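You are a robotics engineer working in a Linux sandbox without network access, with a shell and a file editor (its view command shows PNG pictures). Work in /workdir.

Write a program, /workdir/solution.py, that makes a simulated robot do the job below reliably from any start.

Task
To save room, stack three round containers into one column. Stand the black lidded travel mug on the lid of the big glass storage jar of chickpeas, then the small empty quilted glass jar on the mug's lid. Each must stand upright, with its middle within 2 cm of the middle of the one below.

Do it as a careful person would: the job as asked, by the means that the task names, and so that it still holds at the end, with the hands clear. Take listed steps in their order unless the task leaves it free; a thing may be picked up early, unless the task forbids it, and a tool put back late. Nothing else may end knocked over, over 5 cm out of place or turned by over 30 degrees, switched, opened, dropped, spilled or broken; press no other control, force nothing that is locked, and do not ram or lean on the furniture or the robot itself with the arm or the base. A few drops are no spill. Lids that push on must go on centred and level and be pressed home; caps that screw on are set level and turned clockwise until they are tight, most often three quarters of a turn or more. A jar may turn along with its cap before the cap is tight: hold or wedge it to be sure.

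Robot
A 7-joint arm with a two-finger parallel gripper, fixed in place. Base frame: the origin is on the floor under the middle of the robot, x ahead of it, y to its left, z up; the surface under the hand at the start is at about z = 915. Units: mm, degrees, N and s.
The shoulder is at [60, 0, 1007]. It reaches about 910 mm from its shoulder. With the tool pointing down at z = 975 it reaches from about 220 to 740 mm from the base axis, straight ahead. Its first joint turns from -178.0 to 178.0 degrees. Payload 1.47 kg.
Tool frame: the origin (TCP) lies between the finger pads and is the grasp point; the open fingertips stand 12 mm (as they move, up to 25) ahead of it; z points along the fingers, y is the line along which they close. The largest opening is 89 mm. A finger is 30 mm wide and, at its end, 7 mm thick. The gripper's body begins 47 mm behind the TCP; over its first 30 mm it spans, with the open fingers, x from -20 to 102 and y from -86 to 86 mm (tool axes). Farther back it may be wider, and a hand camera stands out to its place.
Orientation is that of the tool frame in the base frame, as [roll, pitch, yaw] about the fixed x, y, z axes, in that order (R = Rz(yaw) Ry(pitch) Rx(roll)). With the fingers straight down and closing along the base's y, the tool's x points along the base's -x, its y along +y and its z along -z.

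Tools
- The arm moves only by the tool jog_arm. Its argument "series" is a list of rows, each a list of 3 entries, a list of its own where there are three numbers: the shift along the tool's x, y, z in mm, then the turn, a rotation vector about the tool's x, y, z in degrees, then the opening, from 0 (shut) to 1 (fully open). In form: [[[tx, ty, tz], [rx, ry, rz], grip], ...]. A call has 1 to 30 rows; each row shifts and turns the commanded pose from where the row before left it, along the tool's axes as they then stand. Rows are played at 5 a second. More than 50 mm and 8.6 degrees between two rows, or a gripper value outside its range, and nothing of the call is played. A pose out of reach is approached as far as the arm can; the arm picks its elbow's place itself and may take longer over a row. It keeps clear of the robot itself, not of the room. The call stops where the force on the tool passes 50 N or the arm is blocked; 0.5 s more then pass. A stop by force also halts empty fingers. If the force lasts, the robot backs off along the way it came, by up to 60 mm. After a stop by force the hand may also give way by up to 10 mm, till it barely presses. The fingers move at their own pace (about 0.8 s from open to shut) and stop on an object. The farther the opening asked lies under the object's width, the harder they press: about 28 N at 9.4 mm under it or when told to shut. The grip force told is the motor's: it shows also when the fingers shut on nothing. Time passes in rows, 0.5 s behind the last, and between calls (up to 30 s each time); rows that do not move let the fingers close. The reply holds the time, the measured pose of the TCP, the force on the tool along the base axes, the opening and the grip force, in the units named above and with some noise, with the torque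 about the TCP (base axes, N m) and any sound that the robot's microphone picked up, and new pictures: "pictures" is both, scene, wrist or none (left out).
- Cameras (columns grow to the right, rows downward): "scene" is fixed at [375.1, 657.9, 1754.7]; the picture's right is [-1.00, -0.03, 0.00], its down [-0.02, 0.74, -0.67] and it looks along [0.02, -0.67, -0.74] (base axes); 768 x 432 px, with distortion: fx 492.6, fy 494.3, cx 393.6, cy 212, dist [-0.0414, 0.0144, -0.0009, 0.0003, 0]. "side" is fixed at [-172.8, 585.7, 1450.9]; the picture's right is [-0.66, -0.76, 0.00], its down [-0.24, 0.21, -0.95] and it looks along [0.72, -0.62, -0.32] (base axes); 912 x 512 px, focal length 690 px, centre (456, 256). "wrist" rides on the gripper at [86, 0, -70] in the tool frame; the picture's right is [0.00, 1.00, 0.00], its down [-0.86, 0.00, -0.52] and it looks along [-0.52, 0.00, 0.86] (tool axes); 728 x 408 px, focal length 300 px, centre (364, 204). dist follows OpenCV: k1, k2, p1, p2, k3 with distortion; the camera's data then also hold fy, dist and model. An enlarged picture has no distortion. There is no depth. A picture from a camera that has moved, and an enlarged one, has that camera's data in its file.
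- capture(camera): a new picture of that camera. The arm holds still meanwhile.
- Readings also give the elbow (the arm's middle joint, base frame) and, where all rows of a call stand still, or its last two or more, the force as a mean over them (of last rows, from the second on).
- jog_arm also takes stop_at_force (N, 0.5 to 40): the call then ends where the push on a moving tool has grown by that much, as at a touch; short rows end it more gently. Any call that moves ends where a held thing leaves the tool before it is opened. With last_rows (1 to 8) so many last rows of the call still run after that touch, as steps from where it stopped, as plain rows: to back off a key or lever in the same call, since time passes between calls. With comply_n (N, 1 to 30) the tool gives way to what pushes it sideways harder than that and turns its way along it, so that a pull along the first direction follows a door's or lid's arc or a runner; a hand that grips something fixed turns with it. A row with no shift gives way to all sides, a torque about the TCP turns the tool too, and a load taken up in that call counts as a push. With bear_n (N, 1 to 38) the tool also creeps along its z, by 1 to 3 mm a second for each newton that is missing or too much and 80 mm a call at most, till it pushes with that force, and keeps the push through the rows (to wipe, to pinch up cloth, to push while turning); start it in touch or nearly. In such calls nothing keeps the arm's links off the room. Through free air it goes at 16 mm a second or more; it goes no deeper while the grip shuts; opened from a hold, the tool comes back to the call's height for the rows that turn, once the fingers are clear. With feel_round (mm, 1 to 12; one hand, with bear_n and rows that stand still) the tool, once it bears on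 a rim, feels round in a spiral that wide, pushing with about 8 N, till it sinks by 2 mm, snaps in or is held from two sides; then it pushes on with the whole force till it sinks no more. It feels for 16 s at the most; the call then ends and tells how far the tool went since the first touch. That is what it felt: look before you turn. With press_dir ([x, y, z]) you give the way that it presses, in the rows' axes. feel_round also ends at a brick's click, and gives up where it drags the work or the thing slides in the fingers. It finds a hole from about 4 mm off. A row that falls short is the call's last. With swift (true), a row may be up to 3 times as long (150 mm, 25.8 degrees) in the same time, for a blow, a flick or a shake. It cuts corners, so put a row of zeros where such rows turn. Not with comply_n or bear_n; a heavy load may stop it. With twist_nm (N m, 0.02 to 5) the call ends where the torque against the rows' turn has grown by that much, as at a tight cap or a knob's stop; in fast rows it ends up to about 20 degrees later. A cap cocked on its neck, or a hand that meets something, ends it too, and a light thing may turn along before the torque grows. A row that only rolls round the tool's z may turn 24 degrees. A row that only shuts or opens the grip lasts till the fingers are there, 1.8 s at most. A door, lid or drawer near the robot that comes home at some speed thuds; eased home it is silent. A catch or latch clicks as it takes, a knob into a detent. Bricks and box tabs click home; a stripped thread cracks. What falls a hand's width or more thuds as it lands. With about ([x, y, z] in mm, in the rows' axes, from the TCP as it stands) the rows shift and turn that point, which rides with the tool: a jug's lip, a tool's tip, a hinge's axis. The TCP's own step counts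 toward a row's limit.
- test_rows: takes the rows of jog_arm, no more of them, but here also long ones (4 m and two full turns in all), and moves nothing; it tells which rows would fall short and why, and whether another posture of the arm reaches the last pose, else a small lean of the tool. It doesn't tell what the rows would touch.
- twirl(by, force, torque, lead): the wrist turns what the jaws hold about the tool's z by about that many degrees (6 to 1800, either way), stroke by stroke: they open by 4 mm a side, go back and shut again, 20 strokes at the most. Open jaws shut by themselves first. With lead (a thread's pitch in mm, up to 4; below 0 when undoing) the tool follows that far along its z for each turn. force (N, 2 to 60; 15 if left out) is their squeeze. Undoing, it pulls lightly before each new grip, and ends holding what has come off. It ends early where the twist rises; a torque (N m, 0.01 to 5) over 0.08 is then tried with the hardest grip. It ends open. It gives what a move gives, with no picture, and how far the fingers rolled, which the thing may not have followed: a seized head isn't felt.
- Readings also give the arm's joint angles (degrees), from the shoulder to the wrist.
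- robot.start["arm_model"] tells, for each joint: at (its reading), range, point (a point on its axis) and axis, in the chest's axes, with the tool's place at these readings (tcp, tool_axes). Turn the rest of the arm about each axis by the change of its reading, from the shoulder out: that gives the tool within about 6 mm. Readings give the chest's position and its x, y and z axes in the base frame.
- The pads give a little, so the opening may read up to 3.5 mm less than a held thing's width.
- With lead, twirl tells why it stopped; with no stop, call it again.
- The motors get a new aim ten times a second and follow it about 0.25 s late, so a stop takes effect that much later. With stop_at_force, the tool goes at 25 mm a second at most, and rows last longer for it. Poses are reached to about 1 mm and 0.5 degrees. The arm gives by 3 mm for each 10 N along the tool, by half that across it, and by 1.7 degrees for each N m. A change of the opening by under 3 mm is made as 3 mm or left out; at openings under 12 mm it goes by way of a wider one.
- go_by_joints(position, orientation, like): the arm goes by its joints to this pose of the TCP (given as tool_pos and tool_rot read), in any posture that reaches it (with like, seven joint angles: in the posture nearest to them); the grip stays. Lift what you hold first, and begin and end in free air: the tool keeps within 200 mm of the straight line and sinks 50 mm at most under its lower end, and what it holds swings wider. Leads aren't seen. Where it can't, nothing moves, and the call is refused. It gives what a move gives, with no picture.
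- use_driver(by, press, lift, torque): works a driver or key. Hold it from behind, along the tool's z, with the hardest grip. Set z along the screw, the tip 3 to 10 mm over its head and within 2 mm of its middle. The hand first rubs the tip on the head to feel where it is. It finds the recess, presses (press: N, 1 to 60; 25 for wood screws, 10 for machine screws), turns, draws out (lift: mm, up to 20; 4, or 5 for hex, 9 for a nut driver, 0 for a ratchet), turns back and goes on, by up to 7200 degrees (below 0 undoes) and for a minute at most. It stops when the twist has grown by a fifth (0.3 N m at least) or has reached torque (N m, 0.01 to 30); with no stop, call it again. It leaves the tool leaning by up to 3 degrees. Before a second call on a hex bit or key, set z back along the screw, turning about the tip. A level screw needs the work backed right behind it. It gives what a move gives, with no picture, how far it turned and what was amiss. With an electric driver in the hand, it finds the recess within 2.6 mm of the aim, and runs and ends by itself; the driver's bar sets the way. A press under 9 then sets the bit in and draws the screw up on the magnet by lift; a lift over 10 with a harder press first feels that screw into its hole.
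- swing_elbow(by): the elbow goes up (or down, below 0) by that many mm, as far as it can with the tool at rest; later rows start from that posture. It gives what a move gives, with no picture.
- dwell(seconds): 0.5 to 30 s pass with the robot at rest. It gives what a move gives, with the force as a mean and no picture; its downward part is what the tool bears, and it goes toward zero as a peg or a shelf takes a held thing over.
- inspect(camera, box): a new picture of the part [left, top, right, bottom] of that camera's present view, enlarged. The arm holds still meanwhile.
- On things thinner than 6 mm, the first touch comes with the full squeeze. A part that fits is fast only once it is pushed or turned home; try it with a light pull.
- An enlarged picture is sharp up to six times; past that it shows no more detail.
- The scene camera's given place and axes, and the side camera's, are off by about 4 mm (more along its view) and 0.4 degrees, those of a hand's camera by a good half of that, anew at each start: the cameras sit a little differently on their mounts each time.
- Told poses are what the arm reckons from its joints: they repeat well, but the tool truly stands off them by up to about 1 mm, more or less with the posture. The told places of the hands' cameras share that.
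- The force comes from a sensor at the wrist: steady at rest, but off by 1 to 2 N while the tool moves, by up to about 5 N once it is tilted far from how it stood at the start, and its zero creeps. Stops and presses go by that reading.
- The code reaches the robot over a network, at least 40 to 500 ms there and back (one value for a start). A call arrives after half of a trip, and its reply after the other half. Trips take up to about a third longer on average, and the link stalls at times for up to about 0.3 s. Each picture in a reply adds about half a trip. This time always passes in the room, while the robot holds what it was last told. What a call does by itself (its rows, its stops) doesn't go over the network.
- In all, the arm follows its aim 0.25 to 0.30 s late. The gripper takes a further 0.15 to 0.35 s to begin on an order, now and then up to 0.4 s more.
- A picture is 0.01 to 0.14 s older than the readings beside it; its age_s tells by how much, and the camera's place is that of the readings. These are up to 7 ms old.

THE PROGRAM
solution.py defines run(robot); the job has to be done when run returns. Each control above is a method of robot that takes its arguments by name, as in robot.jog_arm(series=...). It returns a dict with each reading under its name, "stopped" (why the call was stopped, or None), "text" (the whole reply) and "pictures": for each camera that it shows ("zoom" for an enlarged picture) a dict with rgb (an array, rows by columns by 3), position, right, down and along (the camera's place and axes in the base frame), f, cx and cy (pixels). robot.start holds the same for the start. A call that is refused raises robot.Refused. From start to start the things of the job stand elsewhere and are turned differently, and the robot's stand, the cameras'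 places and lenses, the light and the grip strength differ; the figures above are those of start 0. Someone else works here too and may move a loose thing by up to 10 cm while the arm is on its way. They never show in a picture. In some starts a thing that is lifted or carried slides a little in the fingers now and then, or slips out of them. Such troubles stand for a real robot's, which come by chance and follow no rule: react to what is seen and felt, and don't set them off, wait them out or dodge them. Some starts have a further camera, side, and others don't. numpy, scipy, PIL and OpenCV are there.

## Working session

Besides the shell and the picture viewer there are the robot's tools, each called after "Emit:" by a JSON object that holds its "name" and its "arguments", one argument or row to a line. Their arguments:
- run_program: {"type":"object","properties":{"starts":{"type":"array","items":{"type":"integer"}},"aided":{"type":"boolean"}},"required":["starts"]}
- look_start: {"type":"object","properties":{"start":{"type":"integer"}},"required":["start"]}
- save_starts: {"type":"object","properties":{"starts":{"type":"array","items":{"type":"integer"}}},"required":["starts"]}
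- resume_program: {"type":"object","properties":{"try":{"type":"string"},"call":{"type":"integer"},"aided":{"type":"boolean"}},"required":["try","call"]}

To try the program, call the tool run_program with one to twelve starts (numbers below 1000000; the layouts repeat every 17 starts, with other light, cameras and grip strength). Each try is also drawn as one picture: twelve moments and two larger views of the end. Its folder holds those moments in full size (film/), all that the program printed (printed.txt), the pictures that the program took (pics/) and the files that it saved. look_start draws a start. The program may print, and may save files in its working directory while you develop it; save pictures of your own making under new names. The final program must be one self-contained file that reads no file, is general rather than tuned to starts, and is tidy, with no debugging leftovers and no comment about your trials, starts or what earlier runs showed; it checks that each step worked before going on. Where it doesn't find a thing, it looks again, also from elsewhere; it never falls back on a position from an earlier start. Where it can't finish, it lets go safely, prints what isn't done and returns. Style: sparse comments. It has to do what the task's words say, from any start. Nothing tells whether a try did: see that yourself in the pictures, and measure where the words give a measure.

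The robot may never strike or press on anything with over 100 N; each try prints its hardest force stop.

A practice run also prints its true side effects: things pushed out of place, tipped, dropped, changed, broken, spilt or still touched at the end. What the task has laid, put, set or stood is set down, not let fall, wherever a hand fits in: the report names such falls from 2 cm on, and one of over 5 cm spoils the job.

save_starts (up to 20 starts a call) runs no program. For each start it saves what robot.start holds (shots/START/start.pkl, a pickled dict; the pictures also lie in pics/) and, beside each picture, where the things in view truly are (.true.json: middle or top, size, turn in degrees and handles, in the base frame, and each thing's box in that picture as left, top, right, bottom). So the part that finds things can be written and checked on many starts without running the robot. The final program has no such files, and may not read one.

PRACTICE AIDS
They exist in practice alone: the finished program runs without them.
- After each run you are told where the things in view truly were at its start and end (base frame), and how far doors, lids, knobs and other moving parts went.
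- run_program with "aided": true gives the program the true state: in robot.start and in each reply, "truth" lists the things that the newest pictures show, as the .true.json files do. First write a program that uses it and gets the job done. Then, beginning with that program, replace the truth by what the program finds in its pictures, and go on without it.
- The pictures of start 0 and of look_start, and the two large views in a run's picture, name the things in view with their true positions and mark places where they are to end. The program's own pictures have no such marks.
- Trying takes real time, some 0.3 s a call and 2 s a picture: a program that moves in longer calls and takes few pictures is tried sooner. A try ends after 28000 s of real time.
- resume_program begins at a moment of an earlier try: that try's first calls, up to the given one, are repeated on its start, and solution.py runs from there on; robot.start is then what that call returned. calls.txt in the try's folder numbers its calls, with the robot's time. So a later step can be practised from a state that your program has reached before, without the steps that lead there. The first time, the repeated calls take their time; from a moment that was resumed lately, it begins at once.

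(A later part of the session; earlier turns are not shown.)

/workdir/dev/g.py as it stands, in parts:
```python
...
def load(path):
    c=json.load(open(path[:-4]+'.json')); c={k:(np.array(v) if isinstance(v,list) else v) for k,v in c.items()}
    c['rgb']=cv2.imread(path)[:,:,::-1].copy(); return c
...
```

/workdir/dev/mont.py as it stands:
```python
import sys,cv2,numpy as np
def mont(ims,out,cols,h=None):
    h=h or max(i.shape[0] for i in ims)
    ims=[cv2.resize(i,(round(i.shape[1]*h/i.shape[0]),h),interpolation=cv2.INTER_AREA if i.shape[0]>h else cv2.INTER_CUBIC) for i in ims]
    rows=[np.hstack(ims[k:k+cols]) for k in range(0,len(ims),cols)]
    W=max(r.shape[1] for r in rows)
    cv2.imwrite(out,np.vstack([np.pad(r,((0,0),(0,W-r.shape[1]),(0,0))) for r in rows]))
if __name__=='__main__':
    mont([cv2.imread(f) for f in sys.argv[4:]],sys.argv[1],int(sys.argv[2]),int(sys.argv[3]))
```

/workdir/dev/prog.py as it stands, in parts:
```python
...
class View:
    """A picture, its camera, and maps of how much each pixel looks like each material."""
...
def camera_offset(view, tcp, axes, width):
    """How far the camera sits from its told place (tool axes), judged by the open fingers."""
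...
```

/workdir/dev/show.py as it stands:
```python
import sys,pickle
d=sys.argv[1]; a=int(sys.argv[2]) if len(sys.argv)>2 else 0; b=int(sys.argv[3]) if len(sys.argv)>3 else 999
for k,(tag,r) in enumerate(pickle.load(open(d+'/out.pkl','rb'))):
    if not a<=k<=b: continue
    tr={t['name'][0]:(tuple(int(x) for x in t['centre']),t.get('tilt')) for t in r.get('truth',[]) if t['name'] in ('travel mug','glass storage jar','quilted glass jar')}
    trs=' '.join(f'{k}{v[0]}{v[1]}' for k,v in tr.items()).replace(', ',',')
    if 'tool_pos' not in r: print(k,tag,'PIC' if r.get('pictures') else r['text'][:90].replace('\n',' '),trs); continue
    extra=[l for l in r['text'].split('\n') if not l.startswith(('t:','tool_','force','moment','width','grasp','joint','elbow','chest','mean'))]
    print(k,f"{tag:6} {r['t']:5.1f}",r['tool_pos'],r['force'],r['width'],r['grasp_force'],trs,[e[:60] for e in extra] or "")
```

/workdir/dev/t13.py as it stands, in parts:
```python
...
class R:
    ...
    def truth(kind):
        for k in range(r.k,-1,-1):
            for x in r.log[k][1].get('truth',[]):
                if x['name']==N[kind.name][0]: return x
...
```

```bash
cd /workdir; ls runs/034_start115; cat runs/034_start115/printed.txt | tail -40; cd dev; python show.py ../runs/034_start115 0 200 | cut -c1-220
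```

```text
calls.txt
film
film.png
out.pkl
pics
printed.txt
solution.py
The travel mug stands on the storage jar, 1 mm off its middle.
The quilted jar: it is not seen on the travel mug.
Not done: the quilted jar is not on the travel mug (the quilted jar was not found).
0 start  146.1 [378.5, -69.3, 1152.8] [-0.1, 0.5, -0.3] 88.8 0.0 t(424,248,991)0 g(651,-41,997)0 q(381,65,954)90 
1 unfold 149.2 [379.4, -69.4, 1279.1] [0.2, 0.2, -0.2] 88.8 0.1 t(424,248,991)0 g(651,-41,997)0 q(381,65,954)90 
2 unfold 151.7 [349.6, 0.5, 1330.8] [-0.5, 0.1, -0.2] 88.8 0.1 t(424,248,991)0 g(651,-41,997)0 q(381,65,954)90 
3 unfold 152.9 [349.6, 0.3, 1330.0] [-0.4, -0.2, -0.3] 88.8 0.1 t(424,248,991)0 g(651,-41,997)0 q(381,65,954)90 
4 find/spot PIC t(424,248,991)0 g(651,-41,997)0 q(381,65,954)90
5 find/spot PIC t(424,248,991)0 g(651,-41,997)0 q(381,65,954)90
6 pick/choose_plan/reaches every row is in reach t(424,248,991)0 g(651,-41,997)0 q(381,65,954)90
7 pick/choose_plan/reaches every row is in reach t(424,248,991)0 g(651,-41,997)0 q(381,65,954)90
8 pick   156.6 [349.7, 0.2, 1330.0] [-0.4, -0.1, -0.2] 88.8 0.1 t(424,248,991)0 g(651,-41,997)0 q(381,65,954)90 
9 pick   160.5 [325.5, 276.9, 1329.8] [-1.1, -0.6, -1.5] 88.8 0.1 t(424,248,991)0 g(651,-41,997)0 q(381,65,954)90 
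10 pick   163.4 [324.8, 277.0, 1048.4] [-0.8, -0.5, -1.3] 88.8 0.1 t(424,248,991)0 g(651,-41,997)0 q(381,65,954)90 
11 pick/track PIC t(424,248,991)0 g(651,-41,997)0 q(381,65,954)90
12 pick   165.3 [365.6, 264.2, 1049.3] [-0.5, -0.7, -1.1] 88.8 0.1 t(424,248,991)0 g(651,-41,997)0 q(381,65,954)90 
13 pick/track PIC t(424,248,991)0 g(651,-41,997)0 q(381,65,954)90
14 pick   169.2 [423.3, 249.0, 1048.9] [-0.7, -0.8, -1.4] 88.8 0.1 t(424,248,991)0 g(651,-41,997)0 q(381,65,954)90 
15 pick/fingers/stay 171.7 [422.8, 248.9, 1049.3] [-1.1, -1.0, -1.4] 79.2 27.8 t(424,248,992)0 g(651,-41,997)0 q(381,65,954)90 
16 pick   175.2 [422.7, 249.3, 1179.5] [-0.7, -0.9, -4.4] 79.2 28.0 t(424,249,1120)0 g(651,-41,997)0 q(381,65,954)90 
17 pick/withdraw 177.6 [324.9, 276.5, 1329.7] [-0.2, -0.8, -3.9] 79.2 28.0 t(327,276,1270)0 g(651,-41,997)0 q(381,65,954)90 
18 place/sight 180.3 [565.2, 251.2, 1291.9] [-0.9, -0.9, -4.1] 78.5 26.3 t(567,251,1230)0 g(651,-41,997)0 q(381,65,954)90 
19 place/sight/track PIC t(567,251,1230)0 g(651,-41,997)0 q(381,65,954)90
20 place  184.0 [652.1, -40.0, 1291.8] [-0.9, -0.7, -3.7] 77.5 22.9 t(653,-40,1229)1 g(651,-41,997)0 q(381,65,954)90 
21 place/set_down 186.9 [651.1, -40.4, 1252.7] [-1.0, -0.9, -4.2] 77.5 23.3 t(652,-41,1190)1 g(651,-41,997)0 q(381,65,954)90 
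22 place/set_down 193.0 [651.5, -41.0, 1234.3] [-0.9, -0.6, -0.9] 77.5 23.2 t(652,-41,1172)1 g(651,-41,997)0 q(381,65,954)90 ['stopped in row 27: the force on the tool changed by as much ']
23 place/set_down 194.9 [651.5, -41.0, 1234.2] [-0.8, -0.6, -0.1] 77.5 23.4 t(652,-41,1172)1 g(651,-41,997)0 q(381,65,954)90 ['stopped in row 5: the force on the tool changed by as much a']
24 place/release/fingers/stay 196.8 [651.5, -41.0, 1234.3] [-1.0, -0.6, -0.9] 81.8 0.0 t(653,-41,1171)0 g(651,-41,997)0 q(381,65,954)90 
25 place/release 198.2 [651.2, -40.7, 1230.2] [-0.9, -0.9, -1.4] 81.8 0.1 t(653,-41,1171)0 g(651,-41,997)0 q(381,65,954)90 
26 place/release/fingers/stay 200.1 [651.2, -40.8, 1230.1] [-0.8, -0.7, -1.3] 88.8 0.1 t(653,-41,1171)0 g(651,-41,997)0 q(381,65,954)90 
27 place/release 202.6 [588.6, 1.1, 1230.1] [-0.8, -0.5, -1.5] 88.8 0.1 t(653,-41,1171)0 g(651,-41,997)0 q(381,65,954)90 
28 place/track PIC t(653,-41,1171)0 g(651,-41,997)0 q(381,65,954)90
29 place  205.7 [507.6, -31.4, 1330.4] [-0.8, -0.2, -0.2] 88.8 0.0 t(653,-41,1171)0 g(651,-41,997)0 q(381,65,954)90 
30 find/spot PIC t(653,-41,1171)0 g(651,-41,997)0 q(381,65,954)90
31 find/spot PIC t(653,-41,1171)0 g(651,-41,997)0 q(381,65,954)90
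32 find/spot 211.9 [512.6, 253.0, 1328.8] [-0.2, -0.3, -0.2] 88.8 0.0 t(653,-41,1171)0 g(651,-41,997)0 q(381,65,954)90 
33 find/spot PIC t(653,-41,1171)0 g(651,-41,997)0 q(381,65,954)90
34 find/examine 216.9 [345.7, 59.6, 1328.8] [-0.7, 0.1, -0.3] 88.8 0.0 t(653,-41,1171)0 g(651,-41,997)0 q(381,65,954)90 
35 find/examine/zoom PIC t(653,-41,1171)0 g(651,-41,997)0 q(381,65,954)90
36 find/examine/zoom PIC t(653,-41,1171)0 g(651,-41,997)0 q(381,65,954)90
37 pick/choose_plan/reaches every row is in reach t(653,-41,1171)0 g(651,-41,997)0 q(381,65,954)90
38 pick/choose_plan/reaches every row is in reach t(653,-41,1171)0 g(651,-41,997)0 q(381,65,954)90
39 pick   220.5 [346.0, 59.5, 1330.2] [-0.6, 0.0, 0.0] 88.8 0.0 t(653,-41,1171)0 g(651,-41,997)0 q(381,65,954)90 
40 pick   223.1 [470.6, 85.6, 1391.2] [-0.8, -0.7, -1.0] 88.8 0.0 t(653,-41,1171)0 g(651,-41,997)0 q(381,65,954)90 
41 pick   225.7 [471.6, 87.1, 1299.4] [-0.6, 0.1, 0.1] 88.8 0.0 t(653,-41,1171)0 g(651,-41,997)0 q(381,65,954)90 
42 pick   227.8 [471.6, 85.9, 1130.4] [-0.6, -0.3, 0.0] 88.8 0.0 t(653,-41,1171)0 g(651,-41,997)0 q(381,65,954)90 
43 pick   232.2 [470.5, 86.6, 1130.1] [0.1, 0.1, -0.3] 88.8 0.0 t(653,-41,1171)0 g(651,-41,997)0 q(381,65,954)90 
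44 pick   234.1 [374.1, 86.0, 1059.3] [0.0, 0.1, -0.2] 88.8 0.1 t(653,-41,1171)0 g(651,-41,997)0 q(381,65,954)90 
45 pick/track PIC t(653,-41,1171)0 g(651,-41,997)0 q(381,65,954)90
46 pick   236.1 [374.5, 78.7, 1018.4] [0.0, 0.1, -0.3] 88.8 0.1 t(653,-41,1171)0 g(651,-41,997)0 q(381,65,954)90 
47 pick/track PIC t(653,-41,1171)0 g(651,-41,997)0 q(381,65,954)90
48 pick   240.1 [377.8, 71.0, 961.3] [-0.3, -0.2, -0.2] 88.8 0.0 t(653,-41,1171)0 g(651,-41,997)0 q(381,65,954)90 
49 pick/fingers/stay 242.1 [377.9, 71.1, 961.3] [-0.1, -0.1, -0.4] 79.5 28.0 t(653,-41,1171)0 g(651,-41,997)0 q(381,64,954)89 
50 pick   245.0 [372.8, 83.8, 1058.9] [-0.3, 0.0, -2.5] 79.5 27.7 t(653,-41,1171)0 g(651,-41,997)0 q(376,77,1052)89 
51 pick/held_well PIC t(653,-41,1171)0 g(651,-41,997)0 q(376,77,1051)89
52 pick/withdraw 247.5 [471.7, 86.9, 1130.7] [-0.2, -0.4, -2.3] 79.5 27.8 t(653,-41,1171)0 g(651,-41,997)0 q(474,81,1122)82 
53 pick/withdraw 251.9 [471.9, 87.1, 1130.3] [-0.2, -0.3, -1.8] 79.5 27.8 t(653,-41,1171)0 g(651,-41,997)0 q(466,86,1120)77 
54 pick/withdraw 254.0 [471.1, 86.4, 1299.9] [-0.5, 0.1, -2.4] 79.5 27.3 t(653,-41,1171)0 g(651,-41,997)0 q(471,86,1288)47 
55 pick/withdraw 256.5 [471.1, 86.4, 1389.3] [-0.6, -0.7, -3.1] 79.2 26.2 t(653,-41,1171)0 g(651,-41,997)0 q(479,88,1379)1 
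56 place/sight 258.8 [590.8, 179.4, 1390.6] [-0.4, -0.9, -2.4] 78.5 24.0 t(653,-41,1171)0 g(651,-41,997)0 q(599,179,1380)7 
57 place/sight/track PIC t(653,-41,1171)0 g(651,-41,997)0 q(599,179,1381)7
58 place/held_well PIC t(653,-41,1171)0 g(651,-41,997)0 q(599,179,1380)7
59 place  262.6 [649.3, -38.6, 1390.8] [-0.7, -0.5, -2.9] 77.9 23.5 t(653,-41,1171)0 g(651,-41,997)0 q(655,-42,1377)8 
60 place/set_down 265.7 [649.0, -38.0, 1347.7] [-0.4, -0.9, -2.6] 77.9 23.4 t(653,-41,1171)0 g(651,-41,997)0 q(655,-42,1334)8 
61 place/set_down 270.1 [648.5, -38.1, 1337.0] [-0.3, -1.0, -0.5] 77.9 23.2 t(653,-41,1171)0 g(651,-41,997)0 q(654,-42,1323)8 ['stopped in row 18: the force on the tool changed by as much ']
62 place/set_down 272.1 [648.1, -38.0, 1336.5] [-0.6, -0.5, -0.4] 77.9 23.3 t(653,-41,1171)0 g(651,-41,997)0 q(654,-42,1323)8 ['heard: pop', 'stopped in row 6: the force on the tool changed by as much a']
63 place/release/fingers/stay 274.0 [648.1, -38.0, 1336.6] [-0.7, -0.7, -0.8] 82.5 0.0 t(653,-42,1171)0 g(651,-41,997)0 q(664,-49,1319)0 ['heard: snap']
64 place/release 275.3 [648.2, -37.9, 1333.0] [-0.8, -0.2, -0.8] 82.5 0.1 t(653,-42,1171)0 g(651,-41,997)0 q(664,-49,1319)0 
65 place/release/fingers/stay 277.3 [648.2, -37.9, 1333.0] [-0.9, -0.3, -0.8] 88.4 0.0 t(653,-42,1171)0 g(651,-41,997)0 q(664,-49,1319)0 
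66 place/release 279.8 [586.3, 4.4, 1342.7] [-0.8, -0.7, -1.4] 88.4 0.1 t(653,-42,1171)0 g(651,-41,997)0 q(664,-49,1319)0 
67 place/track PIC t(653,-42,1171)0 g(651,-41,997)0 q(664,-49,1319)0
68 place  282.7 [546.4, -33.5, 1418.1] [-0.2, -0.1, -0.6] 88.4 0.1 t(653,-42,1171)0 g(651,-41,997)0 q(664,-49,1319)0 
69 place/track PIC t(653,-42,1171)0 g(651,-41,997)0 q(664,-49,1319)0
70 find/spot PIC t(653,-42,1171)0 g(651,-41,997)0 q(664,-49,1319)0
71 find/spot 287.1 [598.3, -43.5, 1417.7] [-0.3, 0.2, -0.1] 88.4 0.1 t(653,-42,1171)0 g(651,-41,997)0 q(664,-49,1319)0 
72 find/spot PIC t(653,-42,1171)0 g(651,-41,997)0 q(664,-49,1319)0
73 find/examine 292.9 [606.4, 275.6, 1336.7] [-0.2, 0.2, 0.0] 88.4 0.1 t(653,-42,1171)0 g(651,-41,997)0 q(664,-49,1319)0 ['out of reach, approached as far as the arm can: row 12 (row ']
74 find/examine/zoom PIC t(653,-42,1171)0 g(651,-41,997)0 q(664,-49,1319)0
75 find/examine/zoom PIC t(653,-42,1171)0 g(651,-41,997)0 q(664,-49,1319)0
76 find/spot 297.5 [589.1, -36.4, 1417.5] [-0.3, 0.1, -0.6] 88.4 0.0 t(653,-42,1171)0 g(651,-41,997)0 q(664,-49,1319)0 
77 find/spot PIC t(653,-42,1171)0 g(651,-41,997)0 q(664,-49,1319)0
78 find/spot 302.9 [504.3, 248.3, 1418.8] [-0.7, 0.4, 0.2] 88.4 0.0 t(653,-42,1171)0 g(651,-41,997)0 q(664,-49,1319)0 
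79 find/spot PIC t(653,-42,1171)0 g(651,-41,997)0 q(664,-49,1319)0
80 find/examine 307.2 [594.1, 299.2, 1340.1] [-0.2, 0.0, -0.6] 88.4 0.1 t(653,-42,1171)0 g(651,-41,997)0 q(664,-49,1319)0 ['out of reach, approached as far as the arm can: row 5 (row 5']
81 find/examine/zoom PIC t(653,-42,1171)0 g(651,-41,997)0 q(664,-49,1319)0
82 find/examine/zoom PIC t(653,-42,1171)0 g(651,-41,997)0 q(664,-49,1319)0
83 find/spot 312.6 [335.8, -0.4, 1418.9] [-0.4, 0.5, -0.9] 88.4 0.1 t(653,-42,1171)0 g(651,-41,997)0 q(664,-49,1319)0 
84 find/spot PIC t(653,-42,1171)0 g(651,-41,997)0 q(664,-49,1319)0
85 find/spot 317.3 [519.5, -68.8, 1419.1] [-0.3, -0.2, 0.5] 88.4 0.0 t(653,-42,1171)0 g(651,-41,997)0 q(664,-49,1319)0 
86 find/spot PIC t(653,-42,1171)0 g(651,-41,997)0 q(664,-49,1319)0
87 find/examine 321.6 [634.7, -86.0, 1332.0] [-0.8, 0.4, 1.1] 88.4 0.7 t(670,-47,1176)13 g(651,-41,997)0 q(713,-65,1317)13 
88 find/examine/zoom PIC t(715,-71,1168)50 g(651,-41,997)0 q(824,-125,1253)50
89 find/examine/zoom PIC t(787,-261,964)91 g(651,-41,997)0 q(910,-144,974)17
90 find/spot 326.3 [360.7, -174.5, 1417.0] [-1.0, 0.2, -0.6] 88.4 0.0 t(787,-261,964)91 g(651,-41,997)0 q(932,-142,964)0 
91 find/spot PIC t(787,-261,964)91 g(651,-41,997)0 q(932,-142,964)0
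92 find/spot 332.1 [358.7, 175.3, 1420.3] [-0.1, -0.3, 0.0] 88.4 0.1 t(787,-261,964)91 g(651,-41,997)0 q(932,-142,964)0 
93 find/spot PIC t(787,-261,964)91 g(651,-41,997)0 q(932,-142,964)0
94 find/spot 337.6 [498.6, -95.0, 1418.0] [-0.5, 0.4, 0.2] 88.4 0.1 t(787,-261,964)91 g(651,-41,997)0 q(932,-142,964)0 
95 find/spot PIC t(787,-261,964)91 g(651,-41,997)0 q(932,-142,964)0
96 find/spot 342.2 [500.4, 94.7, 1418.1] [-0.9, -0.2, 0.0] 88.4 0.1 t(787,-261,964)91 g(651,-41,997)0 q(932,-142,964)0 
97 find/spot PIC t(787,-261,964)91 g(651,-41,997)0 q(932,-142,964)0
98 find/spot 348.9 [301.4, -310.4, 1416.7] [-0.6, -0.1, -0.6] 88.4 0.1 t(787,-261,964)91 g(651,-41,997)0 q(932,-142,964)0 
99 find/spot PIC t(787,-261,964)91 g(651,-41,997)0 q(932,-142,964)0
100 find/spot 356.6 [298.1, 310.2, 1418.9] [-0.6, 0.2, -1.0] 88.4 0.1 t(787,-261,964)91 g(651,-41,997)0 q(932,-142,964)0 
101 find/spot PIC t(787,-261,964)91 g(651,-41,997)0 q(932,-142,964)0
```

```bash
cd /workdir/dev; python t12.py ../runs/034_start115 56 77 refit search
```

```text
The travel mug stands on the storage jar, 1 mm off its middle.
57 refit travel mug (array([0.5, 0.2]), 'up', 0.51)
67 refit quilted jar (array([-18.2,  14.2]), 'up', 0.2)
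69 refit quilted jar (array([-17.1,   8.7]), 'up', 0.2)
The quilted jar: it is not seen on the travel mug.
70 search quilted jar (array([-3. ,  1.4]), 'up', 0.38)
72 search quilted jar (array([-24.4, 372.4]), 94, 0.43)
75 refit quilted jar (array([-23.6, 401.6]), 94, 0.16)
75 refit quilted jar (array([-23.6, 402.2]), -86, 0.16)
77 search quilted jar (array([-25. , 372.8]), 94, 0.46)
Not done: the quilted jar is not on the travel mug (the quilted jar was not found).
```

View /tmp/v.png

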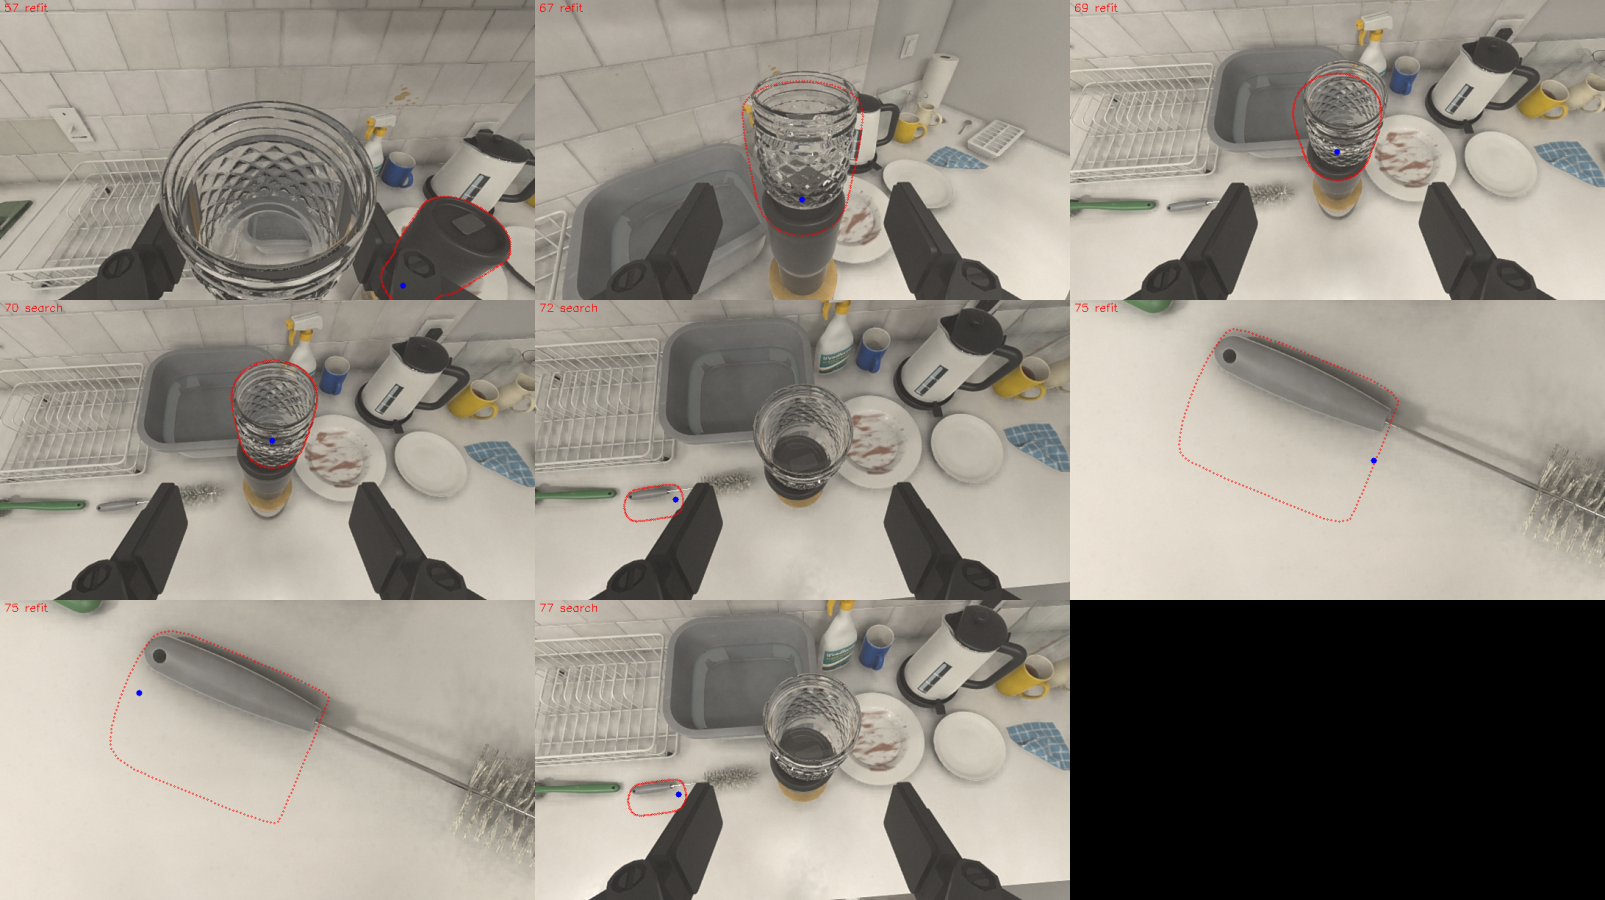

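```bash
cd /workdir/dev; cat > t15.py <<'EOF'
import sys,glob,pickle,numpy as np,prog
from prog import *
out=[]
for f in sorted(glob.glob('../runs/*/out.pkl')):
    try: log=pickle.load(open(f,'rb'))
    except Exception as e: continue
    last=None; truth={}; off=(np.zeros(3),0.3); done=0
    for k,(tag,r) in enumerate(log):
        if 'tool_pos' in r: last=r
        for t in r.get('truth',[]): truth[t['name']]=t
        p=(r.get('pictures') or {}).get('wrist')
        if p is None or last is None or 'quilted glass jar' not in truth or k==0: continue
        axes=Rotation.from_euler('xyz',last['tool_rot'],degrees=True).as_matrix()
        g=truth['quilted glass jar']
        if last['width']>86 and not done:
            o,s=camera_offset(View(p),np.array(last['tool_pos']),axes,last['width']); done=1
            if s>.3: off=(o,s)
        if last['width']>86 and g['centre'][2]>1310 and g['centre'][2]<1325 and g.get('tilt',0)<3:
            out.append(dict(run=f.split('/')[2],k=k,tag=tag,pic=p,offset=axes@off[0],pos=last['tool_pos'],axes=axes,width=last['width'],g=np.array(g['centre']),m=np.array(truth['travel mug']['centre'])))
print(len(out))
pickle.dump(out,open('top.pkl','wb'))
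for o in out: print(o['run'],o['k'],o['tag'],o['pos'],(o['g']-o['m']).round(0))
EOF
python t15.py | head -150; nproc
```

```text
2Traceback (most recent call last):
  File "/workdir/dev/t15.py", line 8, in <module>
    for k,(tag,r) in enumerate(log):
          ^^^^^^^
ValueError: too many values to unpack (expected 2)
```

```bash
cd /workdir/dev; sed -i 's/^    last=None; truth/    if not isinstance(log,list) or any(len(e)!=2 for e in log): continue\n    last=None; truth/' t15.py; python t15.py | head -150
```

```text
118
004_start0 32 grip [484.6, 67.5, 1345.6] [ -1.  -1. 148.]
004_start0 33 out [438.2, 59.6, 1397.4] [ -1.  -1. 148.]
004_start0 34 back [388.5, 59.8, 1396.4] [ -1.  -1. 148.]
004_start1 32 grip [591.1, -12.8, 1358.9] [  2.  -3. 148.]
004_start1 33 out [545.1, -11.6, 1411.1] [  2.  -3. 148.]
004_start1 34 back [494.2, -11.4, 1409.8] [  2.  -3. 148.]
004_start3 32 grip [528.9, -43.8, 1346.6] [  0.   0. 148.]
004_start3 33 out [481.8, -39.4, 1399.3] [  0.   0. 148.]
004_start3 34 back [432.4, -40.1, 1397.6] [  0.   0. 148.]
004_start4 32 grip [583.0, 45.6, 1347.6] [  0.   0. 148.]
004_start4 33 out [536.8, 41.6, 1399.1] [  0.   0. 148.]
004_start4 34 back [486.2, 41.7, 1399.2] [  0.   0. 148.]
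004_start7 32 grip [527.4, -9.0, 1346.0] [  0.   0. 148.]
004_start7 33 out [480.5, -8.3, 1398.1] [  0.   0. 148.]
004_start7 34 back [430.1, -7.7, 1398.0] [  0.   0. 148.]
005_start13 32 grip [649.2, -41.2, 1346.3] [ -1.   0. 148.]
005_start13 33 out [604.2, -37.1, 1399.6] [ -1.   0. 148.]
005_start13 34 back [484.6, -29.0, 1400.3] [ -1.   0. 148.]
005_start14 28 grip [667.4, 1.7, 1352.8] [  0.   0. 148.]
005_start14 29 out [618.2, 1.6, 1402.9] [  0.   0. 148.]
005_start14 30 back [498.0, 1.2, 1402.4] [  0.   0. 148.]
005_start2 28 grip [510.5, -55.0, 1349.8] [  0.   0. 148.]
005_start2 29 out [453.7, -48.1, 1389.8] [  0.   0. 148.]
005_start2 30 back [335.5, -34.1, 1389.8] [  0.   0. 148.]
005_start9 38 grip [509.0, 74.5, 1349.2] [  0.   1. 148.]
005_start9 39 out [464.9, 67.9, 1402.6] [  0.   1. 148.]
005_start9 40 back [346.2, 48.1, 1403.1] [  0.   1. 148.]
006_start10 31 grip [542.2, 112.9, 1345.2] [  1.   0. 148.]
006_start10 32 out [499.0, 103.4, 1398.3] [  1.   0. 148.]
006_start10 33 back [381.2, 76.3, 1398.5] [  1.   0. 148.]
006_start12 30 grip [428.6, 128.8, 1346.4] [  0.   0. 148.]
006_start12 31 out [386.6, 114.3, 1399.9] [  0.   0. 148.]
006_start12 32 back [273.5, 74.1, 1399.0] [  0.   0. 148.]
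006_start15 30 grip [435.2, 36.5, 1349.1] [  0.  -2. 148.]
006_start15 31 out [391.4, 32.6, 1402.4] [  0.  -2. 148.]
006_start15 32 back [271.2, 20.5, 1402.5] [  0.  -2. 148.]
006_start16 30 grip [430.9, -40.0, 1345.5] [  0.   1. 148.]
006_start16 31 out [386.1, -34.9, 1398.7] [  0.   1. 148.]
006_start16 32 back [266.8, -20.9, 1397.8] [  0.   1. 148.]
006_start5 30 grip [511.8, -96.0, 1346.2] [ -1.  -1. 148.]
006_start5 31 out [468.9, -86.8, 1399.4] [ -1.  -1. 148.]
006_start5 32 back [350.8, -61.7, 1399.7] [ -1.  -1. 148.]
006_start6 30 grip [461.9, 11.6, 1345.5] [ -1.   0. 148.]
006_start6 31 out [417.3, 10.4, 1398.8] [ -1.   0. 148.]
006_start6 32 back [297.6, 7.5, 1398.4] [ -1.   0. 148.]
006_start8 30 grip [481.2, -10.5, 1345.2] [  0.   0. 148.]
006_start8 31 out [436.1, -9.2, 1398.1] [  0.   0. 148.]
006_start8 32 back [315.3, -6.6, 1398.9] [  0.   0. 148.]
006_start9 34 grip [508.8, 73.6, 1346.3] [ -1.  -1. 148.]
006_start9 35 out [465.3, 66.4, 1399.5] [ -1.  -1. 148.]
006_start9 36 back [345.8, 47.3, 1398.7] [ -1.  -1. 148.]
007_start17 52 place/track [441.5, 61.5, 1398.9] [  0.  -2. 148.]
007_start18 66 place/track [546.7, -10.5, 1399.6] [  2.   0. 148.]
007_start19 57 place/track [463.9, -52.2, 1399.3] [ -2.  -2. 148.]
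007_start27 62 place/track [496.5, 101.3, 1399.7] [ -1.  -2. 148.]
008_start36 52 place/track [462.0, -50.8, 1409.7] [  1.  -2. 148.]
008_start37 52 place/track [476.6, -36.9, 1401.7] [ -1.   0. 148.]
008_start39 55 place/track [465.6, -86.6, 1403.2] [  1.  -3. 148.]
008_start40 52 place/track [414.2, 13.3, 1402.7] [  0.  -1. 148.]
008_start42 53 place/track [433.1, -8.4, 1402.4] [ -1.  -2. 148.]
008_start44 52 place/track [495.7, 102.7, 1402.7] [  2.   0. 148.]
008_start46 54 place/track [388.9, 115.9, 1404.7] [  3.  -1. 148.]
008_start50 52 place/track [380.6, -34.1, 1403.1] [ -1.  -1. 148.]
012_start115 50 place/track [605.2, -37.7, 1403.0] [ -1.  -2. 148.]
012_start52 51 place/track [540.5, -10.3, 1402.3] [  1.  -2. 148.]
012_start55 52 place/track [533.1, 41.8, 1403.3] [  0.  -1. 148.]
012_start59 51 place/track [429.8, -13.0, 1403.1] [ -2.  -2. 148.]
012_start62 76 place/track [425.6, 48.4, 1410.3] [  1.  -1. 148.]
012_start64 108 place/track [607.7, -41.2, 1402.1] [  1.  -2. 148.]
012_start65 52 place/track [614.7, 4.6, 1399.6] [  2.  -1. 148.]
012_start66 243 place/track [368.4, -6.1, 1357.2] [ 16.  13. 148.]
012_start66 245 find [326.4, 27.9, 1417.5] [ 16.  13. 148.]
012_start66 251 pick/track [383.6, 43.5, 1420.5] [ 16.  13. 148.]
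012_start66 253 pick/track [408.8, 48.1, 1391.2] [ 16.  13. 148.]
012_start66 266 place/track [383.6, 36.0, 1409.0] [  1.   2. 148.]
012_start67 51 place/track [381.4, -27.3, 1402.5] [  1.   0. 148.]
012_start76 63 place/track [431.5, -10.3, 1410.1] [  0.  -2. 148.]
012_start81 61 place/track [604.5, -34.3, 1402.2] [  2.   1. 148.]
012_start98 51 place/track [603.9, -41.5, 1402.5] [  0.  -3. 148.]
021_start115 67 place/track [603.5, -38.4, 1398.3] [  0.   0. 148.]
021_start14 70 place/track [620.3, 0.9, 1396.8] [  1.  -1. 148.]
021_start16 95 place/track [360.0, -67.7, 1337.7] [ 20.   8. 148.]
021_start16 102 pick/track [387.3, -20.6, 1421.4] [ 20.   8. 148.]
021_start16 104 pick/track [413.2, -23.4, 1390.0] [ 20.   8. 148.]
021_start16 121 place/track [385.3, -28.0, 1398.9] [  3.   2. 148.]
021_start25 57 place/track [432.1, -5.1, 1400.6] [  1.   0. 148.]
021_start3 75 place/track [479.1, -36.8, 1409.1] [  1.  -2. 148.]
021_start30 68 place/track [603.8, -34.7, 1400.9] [  0.   1. 148.]
021_start36 56 place/track [458.7, -44.9, 1399.4] [  1.  -2. 148.]
021_start47 57 place/track [604.1, -36.9, 1405.8] [  2.   0. 148.]
021_start76 57 place/track [433.7, -10.8, 1398.7] [  0.  -1. 148.]
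026_start3 65 place/track [459.3, -69.2, 1309.1] [ 11.   6. 148.]
027_start47 68 place/track [585.2, -72.1, 1306.4] [  2.   2. 148.]
029_start76 67 place/track [409.1, -49.4, 1328.9] [ 16.   5. 148.]
029_start76 74 pick/track [431.7, -3.3, 1421.1] [ 16.   5. 148.]
029_start76 76 pick/track [457.9, -4.5, 1391.1] [ 16.   5. 148.]
029_start76 93 place/track [432.7, -9.5, 1408.2] [  3.  -1. 148.]
033_start30 121 place/track [586.5, 5.2, 1342.8] [  6.  -2. 148.]
033_start30 123 place/track [547.0, -30.9, 1417.8] [  6.  -2. 148.]
033_start30 124 find/spot [547.0, -30.9, 1417.8] [  6.  -2. 148.]
033_start30 126 find/spot [592.7, -37.7, 1418.6] [  6.  -2. 148.]
034_start115 67 place/track [586.3, 4.4, 1342.7] [ 11.  -7. 148.]
034_start115 69 place/track [546.4, -33.5, 1418.1] [ 11.  -7. 148.]
034_start115 70 find/spot [546.4, -33.5, 1418.1] [ 11.  -7. 148.]
034_start115 72 find/spot [598.3, -43.5, 1417.7] [ 11.  -7. 148.]
034_start115 74 find/examine/zoom [606.4, 275.6, 1336.7] [ 11.  -7. 148.]
034_start115 77 find/spot [589.1, -36.4, 1417.5] [ 11.  -7. 148.]
034_start115 79 find/spot [504.3, 248.3, 1418.8] [ 11.  -7. 148.]
034_start115 81 find/examine/zoom [594.1, 299.2, 1340.1] [ 11.  -7. 148.]
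034_start115 84 find/spot [335.8, -0.4, 1418.9] [ 11.  -7. 148.]
034_start115 86 find/spot [519.5, -68.8, 1419.1] [ 11.  -7. 148.]
036_start3 67 place/track [454.0, -71.1, 1338.7] [ 11.   5. 148.]
036_start3 74 pick/track [470.2, -28.2, 1421.3] [ 11.   5. 148.]
036_start3 76 pick/track [498.1, -28.3, 1392.3] [ 11.   5. 148.]
036_start3 82 find/spot [470.3, -28.1, 1417.3] [ 23. -15. 147.]
036_start3 88 pick/track [480.6, -41.1, 1421.8] [ 23. -15. 147.]
036_start3 90 pick/track [508.2, -43.8, 1391.0] [ 23. -15. 147.]
036_start3 107 place/track [476.2, -27.2, 1406.3] [  2.   2. 147.]
```

```bash
cd /workdir/dev; python show.py ../runs/036_start3 44 110 | cut -c1-200; python show.py ../runs/029_start76 44 70 | cut -c1-200
```

```text
44 pick   284.5 [444.2, -534.1, 1055.6] [0.0, 0.1, 0.6] 88.9 0.1 t(526,-37,1171)0 g(528,-43,997)0 q(477,-527,955)89 
45 pick/track PIC t(526,-37,1171)0 g(528,-43,997)0 q(477,-527,955)89
46 pick   286.7 [455.8, -533.1, 1017.5] [-0.2, -0.3, 0.3] 88.9 0.1 t(526,-37,1171)0 g(528,-43,997)0 q(477,-527,955)89 
47 pick/track PIC t(526,-37,1171)0 g(528,-43,997)0 q(477,-527,955)89
48 pick   290.9 [472.8, -532.3, 959.1] [0.0, -0.2, 0.0] 88.9 0.1 t(526,-37,1171)0 g(528,-43,997)0 q(477,-527,955)89 
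49 pick/fingers/stay 292.8 [472.8, -532.3, 959.6] [-0.1, -0.2, 0.1] 78.8 22.5 t(526,-37,1171)0 g(528,-43,997)0 q(477,-527,954)89 
50 pick   295.9 [444.2, -535.8, 1055.1] [0.2, -0.4, -2.0] 78.8 23.0 t(526,-37,1171)0 g(528,-43,997)0 q(448,-530,1050)89 
51 pick/held_well PIC t(526,-37,1171)0 g(528,-43,997)0 q(448,-530,1050)89
52 pick/withdraw 299.4 [319.9, -329.1, 1128.7] [0.3, 0.2, -1.5] 78.0 21.1 t(526,-37,1171)0 g(528,-43,997)0 q(322,-324,1120)78 
53 pick/withdraw 302.7 [321.5, -329.1, 1130.1] [0.0, 0.0, -1.7] 78.0 20.9 t(526,-37,1171)0 g(528,-43,997)0 q(318,-325,1121)76 
54 pick/withdraw 305.0 [320.3, -329.5, 1300.2] [0.2, 0.0, -2.4] 78.0 21.0 t(526,-37,1171)0 g(528,-43,997)0 q(320,-329,1289)46 
55 pick/withdraw 307.5 [320.9, -329.1, 1389.7] [0.7, -0.9, -2.3] 78.0 20.5 t(526,-37,1171)0 g(528,-43,997)0 q(326,-335,1380)3 
56 place/sight 310.1 [430.3, -246.5, 1391.0] [0.6, -1.0, -2.6] 78.0 21.4 t(526,-37,1171)0 g(528,-43,997)0 q(440,-247,1382)9 
57 place/sight/track PIC t(526,-37,1171)0 g(528,-43,997)0 q(441,-246,1382)9
58 place/held_well PIC t(526,-37,1171)0 g(528,-43,997)0 q(440,-246,1382)9
59 place  314.0 [523.7, -37.2, 1389.5] [0.8, -0.8, -2.0] 78.0 20.4 t(526,-37,1171)0 g(528,-43,997)0 q(532,-33,1381)9 
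60 place/set_down 317.1 [521.2, -38.8, 1349.4] [1.0, -1.4, -2.1] 78.0 21.6 t(526,-37,1171)0 g(528,-43,997)0 q(530,-35,1340)9 
61 place/set_down 322.9 [521.5, -38.5, 1332.5] [0.5, -1.2, -0.5] 78.0 21.1 t(525,-37,1171)0 g(528,-43,997)0 q(530,-35,1324)9 ['heard: pop', 'stopped in row 24: the force on the tool changed by as much
62 place/set_down 324.6 [521.2, -38.6, 1332.5] [0.9, -1.2, 0.4] 78.0 21.1 t(525,-37,1171)0 g(528,-43,997)0 q(529,-35,1324)9 ['heard: snap', 'stopped in row 4: the force on the tool changed by as much 
63 place/release/fingers/stay 326.6 [521.1, -38.6, 1332.4] [0.6, -1.1, -0.3] 82.4 0.0 t(526,-37,1171)0 g(528,-43,997)0 q(537,-32,1319)0 
64 place/release 327.9 [521.5, -39.4, 1328.0] [0.9, -1.3, 0.1] 82.4 0.1 t(526,-37,1171)0 g(528,-43,997)0 q(537,-32,1319)0 
65 place/release/fingers/stay 329.8 [521.5, -39.3, 1328.0] [1.1, -1.3, 0.0] 88.4 0.0 t(526,-37,1171)0 g(528,-43,997)0 q(537,-32,1319)0 
66 place/release 332.4 [454.0, -71.1, 1338.7] [0.9, -1.1, 0.0] 88.4 0.2 t(526,-37,1171)0 g(528,-43,997)0 q(537,-32,1319)0 
67 place/track PIC t(526,-37,1171)0 g(528,-43,997)0 q(537,-32,1319)0
68 place  335.6 [419.5, -28.5, 1417.8] [0.6, -0.5, -0.4] 88.4 0.0 t(526,-37,1171)0 g(528,-43,997)0 q(537,-32,1319)0 
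69 pick/choose_plan/reaches every row is in reach t(526,-37,1171)0 g(528,-43,997)0 q(537,-32,1319)0
70 pick/choose_plan/reaches every row is in reach t(526,-37,1171)0 g(528,-43,997)0 q(537,-32,1319)0
71 pick   337.8 [419.6, -28.4, 1417.6] [0.8, -0.6, -0.4] 88.4 0.0 t(526,-37,1171)0 g(528,-43,997)0 q(537,-32,1319)0 
72 pick   339.5 [471.7, -28.0, 1417.8] [1.0, -0.3, -0.1] 88.4 0.1 t(526,-37,1171)0 g(528,-43,997)0 q(537,-32,1319)0 
73 pick   340.6 [470.2, -28.2, 1421.3] [0.0, -0.2, 0.0] 88.4 0.0 t(526,-37,1171)0 g(528,-43,997)0 q(537,-32,1319)0 
74 pick/track PIC t(526,-37,1171)0 g(528,-43,997)0 q(537,-32,1319)0
75 pick   343.4 [498.1, -28.3, 1392.3] [0.5, -0.3, -0.4] 88.4 0.2 t(526,-37,1171)0 g(528,-43,997)0 q(537,-32,1319)0 
76 pick/track PIC t(526,-37,1171)0 g(528,-43,997)0 q(537,-32,1319)0
77 pick   347.4 [536.1, -31.6, 1344.4] [0.3, -0.5, 0.1] 88.4 0.1 t(526,-37,1171)0 g(528,-43,997)0 q(537,-32,1319)0 
78 pick/fingers/stay 349.9 [535.9, -31.6, 1344.6] [0.3, -0.3, 0.2] 79.3 21.9 t(526,-37,1171)0 g(528,-43,997)0 q(537,-32,1319)0 
79 pick   352.4 [536.7, -31.5, 1418.6] [0.9, -0.6, 0.0] 72.0 1.9 t(526,-33,1172)1 g(528,-43,997)0 q(550,-50,1318)1 ['heard: pop']
80 free_hand/fingers/stay 354.7 [537.1, -31.7, 1418.4] [0.3, -0.3, -0.1] 88.9 0.1 t(524,-32,1171)0 g(528,-43,997)0 q(547,-47,1318)0 ['heard: snap']
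81 free_hand 357.2 [470.3, -28.1, 1417.3] [0.4, -0.4, -0.2] 88.9 0.0 t(524,-32,1171)0 g(528,-43,997)0 q(547,-47,1318)0 
82 find/spot PIC t(524,-32,1171)0 g(528,-43,997)0 q(547,-47,1318)0
83 pick/choose_plan/reaches every row is in reach t(524,-32,1171)0 g(528,-43,997)0 q(547,-47,1318)0
84 pick/choose_plan/reaches every row is in reach t(524,-32,1171)0 g(528,-43,997)0 q(547,-47,1318)0
85 pick   360.3 [470.3, -28.1, 1417.3] [0.3, -0.4, 0.1] 88.9 0.1 t(524,-32,1171)0 g(528,-43,997)0 q(547,-47,1318)0 
86 pick   361.5 [482.0, -40.3, 1418.0] [0.4, -0.3, -0.3] 88.9 0.1 t(524,-32,1171)0 g(528,-43,997)0 q(547,-47,1318)0 
87 pick   362.6 [480.6, -41.1, 1421.8] [0.3, -0.3, -0.1] 88.9 0.1 t(524,-32,1171)0 g(528,-43,997)0 q(547,-47,1318)0 
88 pick/track PIC t(524,-32,1171)0 g(528,-43,997)0 q(547,-47,1318)0
89 pick   364.4 [508.2, -43.8, 1391.0] [0.1, -0.6, 0.1] 88.9 0.1 t(524,-32,1171)0 g(528,-43,997)0 q(547,-47,1318)0 
90 pick/track PIC t(524,-32,1171)0 g(528,-43,997)0 q(547,-47,1318)0
91 pick   368.5 [547.2, -45.8, 1344.1] [0.0, -0.5, 0.0] 88.9 0.1 t(524,-32,1171)0 g(528,-43,997)0 q(547,-47,1318)0 
92 pick/fingers/stay 370.9 [547.0, -46.3, 1344.5] [0.3, -0.5, 0.1] 79.6 22.7 t(524,-32,1171)0 g(528,-43,997)0 q(547,-47,1318)0 
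93 pick   373.6 [547.3, -46.9, 1417.6] [0.2, 0.0, -2.2] 78.8 20.7 t(524,-32,1171)0 g(528,-43,997)0 q(548,-47,1390)1 
94 pick/held_well PIC t(524,-32,1171)0 g(528,-43,997)0 q(548,-48,1391)1
95 pick/withdraw 375.9 [480.8, -40.2, 1418.5] [0.2, -0.9, -2.0] 78.8 20.4 t(524,-32,1171)0 g(528,-43,997)0 q(482,-40,1391)1 
96 place/sight 378.3 [455.4, -227.3, 1390.2] [0.4, -0.3, -1.8] 78.8 21.0 t(524,-32,1171)0 g(528,-43,997)0 q(456,-228,1363)1 
97 place/sight/track PIC t(524,-32,1171)0 g(528,-43,997)0 q(456,-229,1363)1
98 place/held_well PIC t(524,-32,1171)0 g(528,-43,997)0 q(456,-229,1363)1
99 place  381.8 [523.7, -34.2, 1390.8] [0.1, -1.2, -1.5] 78.8 20.8 t(524,-32,1171)0 g(528,-43,997)0 q(525,-34,1363)1 
100 place/set_down 384.1 [525.7, -30.4, 1368.4] [0.5, -0.4, -1.8] 78.5 20.7 t(524,-32,1171)0 g(528,-43,997)0 q(526,-31,1334)1 
101 place/set_down 389.4 [524.6, -30.2, 1353.1] [0.6, -0.2, 0.2] 78.5 20.2 t(524,-32,1171)0 g(528,-43,997)0 q(525,-30,1319)1 ['stopped in row 22: the force on the tool changed by as much ']
102 place/set_down 391.2 [524.3, -30.1, 1353.0] [0.2, -0.3, -1.1] 78.5 20.5 t(524,-32,1171)0 g(528,-43,997)0 q(525,-30,1319)1 ['stopped in row 5: the force on the tool changed by as much a']
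103 place/release/fingers/stay 393.2 [525.1, -29.9, 1352.9] [0.3, -0.2, 0.3] 82.7 0.1 t(524,-32,1171)0 g(528,-43,997)0 q(526,-30,1318)0 
104 place/release 394.6 [525.3, -29.8, 1349.3] [0.3, -0.5, 0.1] 82.7 0.1 t(524,-32,1171)0 g(528,-43,997)0 q(526,-30,1318)0 
105 place/release/fingers/stay 396.5 [525.3, -29.8, 1349.3] [0.4, -0.5, 0.0] 88.9 0.0 t(524,-32,1171)0 g(528,-43,997)0 q(526,-30,1318)0 
106 place/release 399.1 [476.2, -27.2, 1406.3] [0.3, -0.2, 0.1] 88.9 0.1 t(524,-32,1171)0 g(528,-43,997)0 q(526,-30,1318)0 
107 place/track PIC t(524,-32,1171)0 g(528,-43,997)0 q(526,-30,1318)0
108 place  401.3 [418.2, -23.9, 1417.8] [0.6, -0.3, 0.2] 88.9 0.1 t(524,-32,1171)0 g(528,-43,997)0 q(526,-30,1318)0 
109 jog_arm 403.0 [309.1, -17.0, 1418.0] [0.7, -0.2, -0.2] 88.9 0.0 t(524,-32,1171)0 g(528,-43,997)0 q(526,-30,1318)0 
44 pick   218.1 [566.0, -135.5, 1044.1] [-0.5, 0.4, -0.2] 88.8 0.0 t(480,-10,1171)0 g(481,-10,997)0 q(520,-111,954)89 
45 pick/track PIC t(480,-10,1171)0 g(481,-10,997)0 q(520,-111,954)89
46 pick   219.7 [550.2, -122.5, 1011.6] [-0.3, 0.7, -0.1] 88.8 0.1 t(480,-10,1171)0 g(481,-10,997)0 q(520,-111,954)89 
47 pick/track PIC t(480,-10,1171)0 g(481,-10,997)0 q(520,-111,954)89
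48 pick   223.2 [524.8, -107.3, 958.8] [-0.1, 0.7, 0.0] 88.8 0.1 t(480,-10,1171)0 g(481,-10,997)0 q(520,-111,954)89 
49 pick/fingers/stay 225.5 [524.9, -107.5, 958.8] [-0.2, 0.7, 0.1] 79.7 24.2 t(480,-10,1171)0 g(481,-10,997)0 q(520,-111,954)89 
50 pick   228.4 [567.6, -134.5, 1045.6] [-0.2, 0.9, -2.0] 79.7 23.8 t(480,-10,1171)0 g(481,-10,997)0 q(563,-138,1041)90 
51 pick/held_well PIC t(480,-10,1171)0 g(481,-10,997)0 q(563,-138,1041)90
52 pick/withdraw 231.7 [307.7, -337.9, 1129.2] [-0.3, 0.5, -1.7] 79.7 23.4 t(480,-10,1171)0 g(481,-10,997)0 q(305,-343,1122)84 
53 pick/withdraw 236.2 [308.5, -340.2, 1129.2] [-0.1, 0.1, -2.1] 79.1 23.1 t(480,-10,1171)0 g(481,-10,997)0 q(305,-335,1120)82 
54 pick/withdraw 238.1 [308.3, -339.3, 1300.2] [-0.8, -0.3, -2.0] 79.1 23.1 t(480,-10,1171)0 g(481,-10,997)0 q(308,-339,1290)52 
55 pick/withdraw 240.4 [308.5, -338.4, 1390.2] [-0.7, 0.2, -2.0] 78.8 22.0 t(480,-10,1171)0 g(481,-10,997)0 q(313,-345,1382)5 
56 place/sight 243.1 [416.3, -214.7, 1390.0] [0.2, 0.3, -2.3] 78.8 22.7 t(480,-10,1171)0 g(481,-10,997)0 q(426,-215,1384)11 
57 place/sight/track PIC t(480,-10,1171)0 g(481,-10,997)0 q(426,-215,1384)11
58 place/held_well PIC t(480,-10,1171)0 g(481,-10,997)0 q(426,-214,1384)11
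59 place  245.7 [476.3, -14.3, 1390.0] [0.9, -0.1, -2.5] 78.0 20.6 t(480,-10,1171)0 g(481,-10,997)0 q(484,-10,1383)11 
60 place/set_down 248.6 [475.9, -14.2, 1349.5] [0.5, 0.1, -2.3] 78.0 20.1 t(480,-10,1171)0 g(481,-10,997)0 q(483,-10,1343)11 
61 place/set_down 253.9 [476.2, -14.2, 1333.1] [0.3, 0.4, -1.0] 78.0 20.4 t(480,-10,1171)0 g(481,-10,997)0 q(483,-10,1324)10 ['heard: pop', 'stopped in row 23: the force on the tool changed by as much
62 place/set_down 255.4 [475.9, -14.3, 1333.0] [0.4, 0.7, 0.5] 78.0 20.5 t(480,-10,1171)0 g(481,-10,997)0 q(483,-10,1324)10 ['heard: snap', 'stopped in row 4: the force on the tool changed by as much 
63 place/release/fingers/stay 257.1 [475.9, -14.3, 1333.0] [0.3, 0.7, -0.4] 82.9 0.1 t(480,-10,1171)0 g(481,-10,997)0 q(496,-5,1319)0 
64 place/release 258.2 [475.7, -14.3, 1329.0] [0.3, 0.5, -0.4] 82.9 0.0 t(480,-10,1171)0 g(481,-10,997)0 q(496,-5,1319)0 
65 place/release/fingers/stay 259.9 [475.7, -14.2, 1328.9] [0.7, 0.1, -0.5] 88.8 0.2 t(480,-10,1171)0 g(481,-10,997)0 q(496,-5,1319)0 
66 place/release 262.2 [409.1, -49.4, 1328.9] [0.5, 0.7, -0.7] 88.8 0.0 t(480,-10,1171)0 g(481,-10,997)0 q(496,-5,1319)0 
67 place/track PIC t(480,-10,1171)0 g(481,-10,997)0 q(496,-5,1319)0
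68 place  264.8 [373.8, -8.8, 1418.8] [0.0, 0.3, 0.0] 88.8 0.0 t(480,-10,1171)0 g(481,-10,997)0 q(496,-5,1319)0 
69 pick/choose_plan/reaches every row is in reach t(480,-10,1171)0 g(481,-10,997)0 q(496,-5,1319)0
70 pick/choose_plan/reaches every row is in reach t(480,-10,1171)0 g(481,-10,997)0 q(496,-5,1319)0
```

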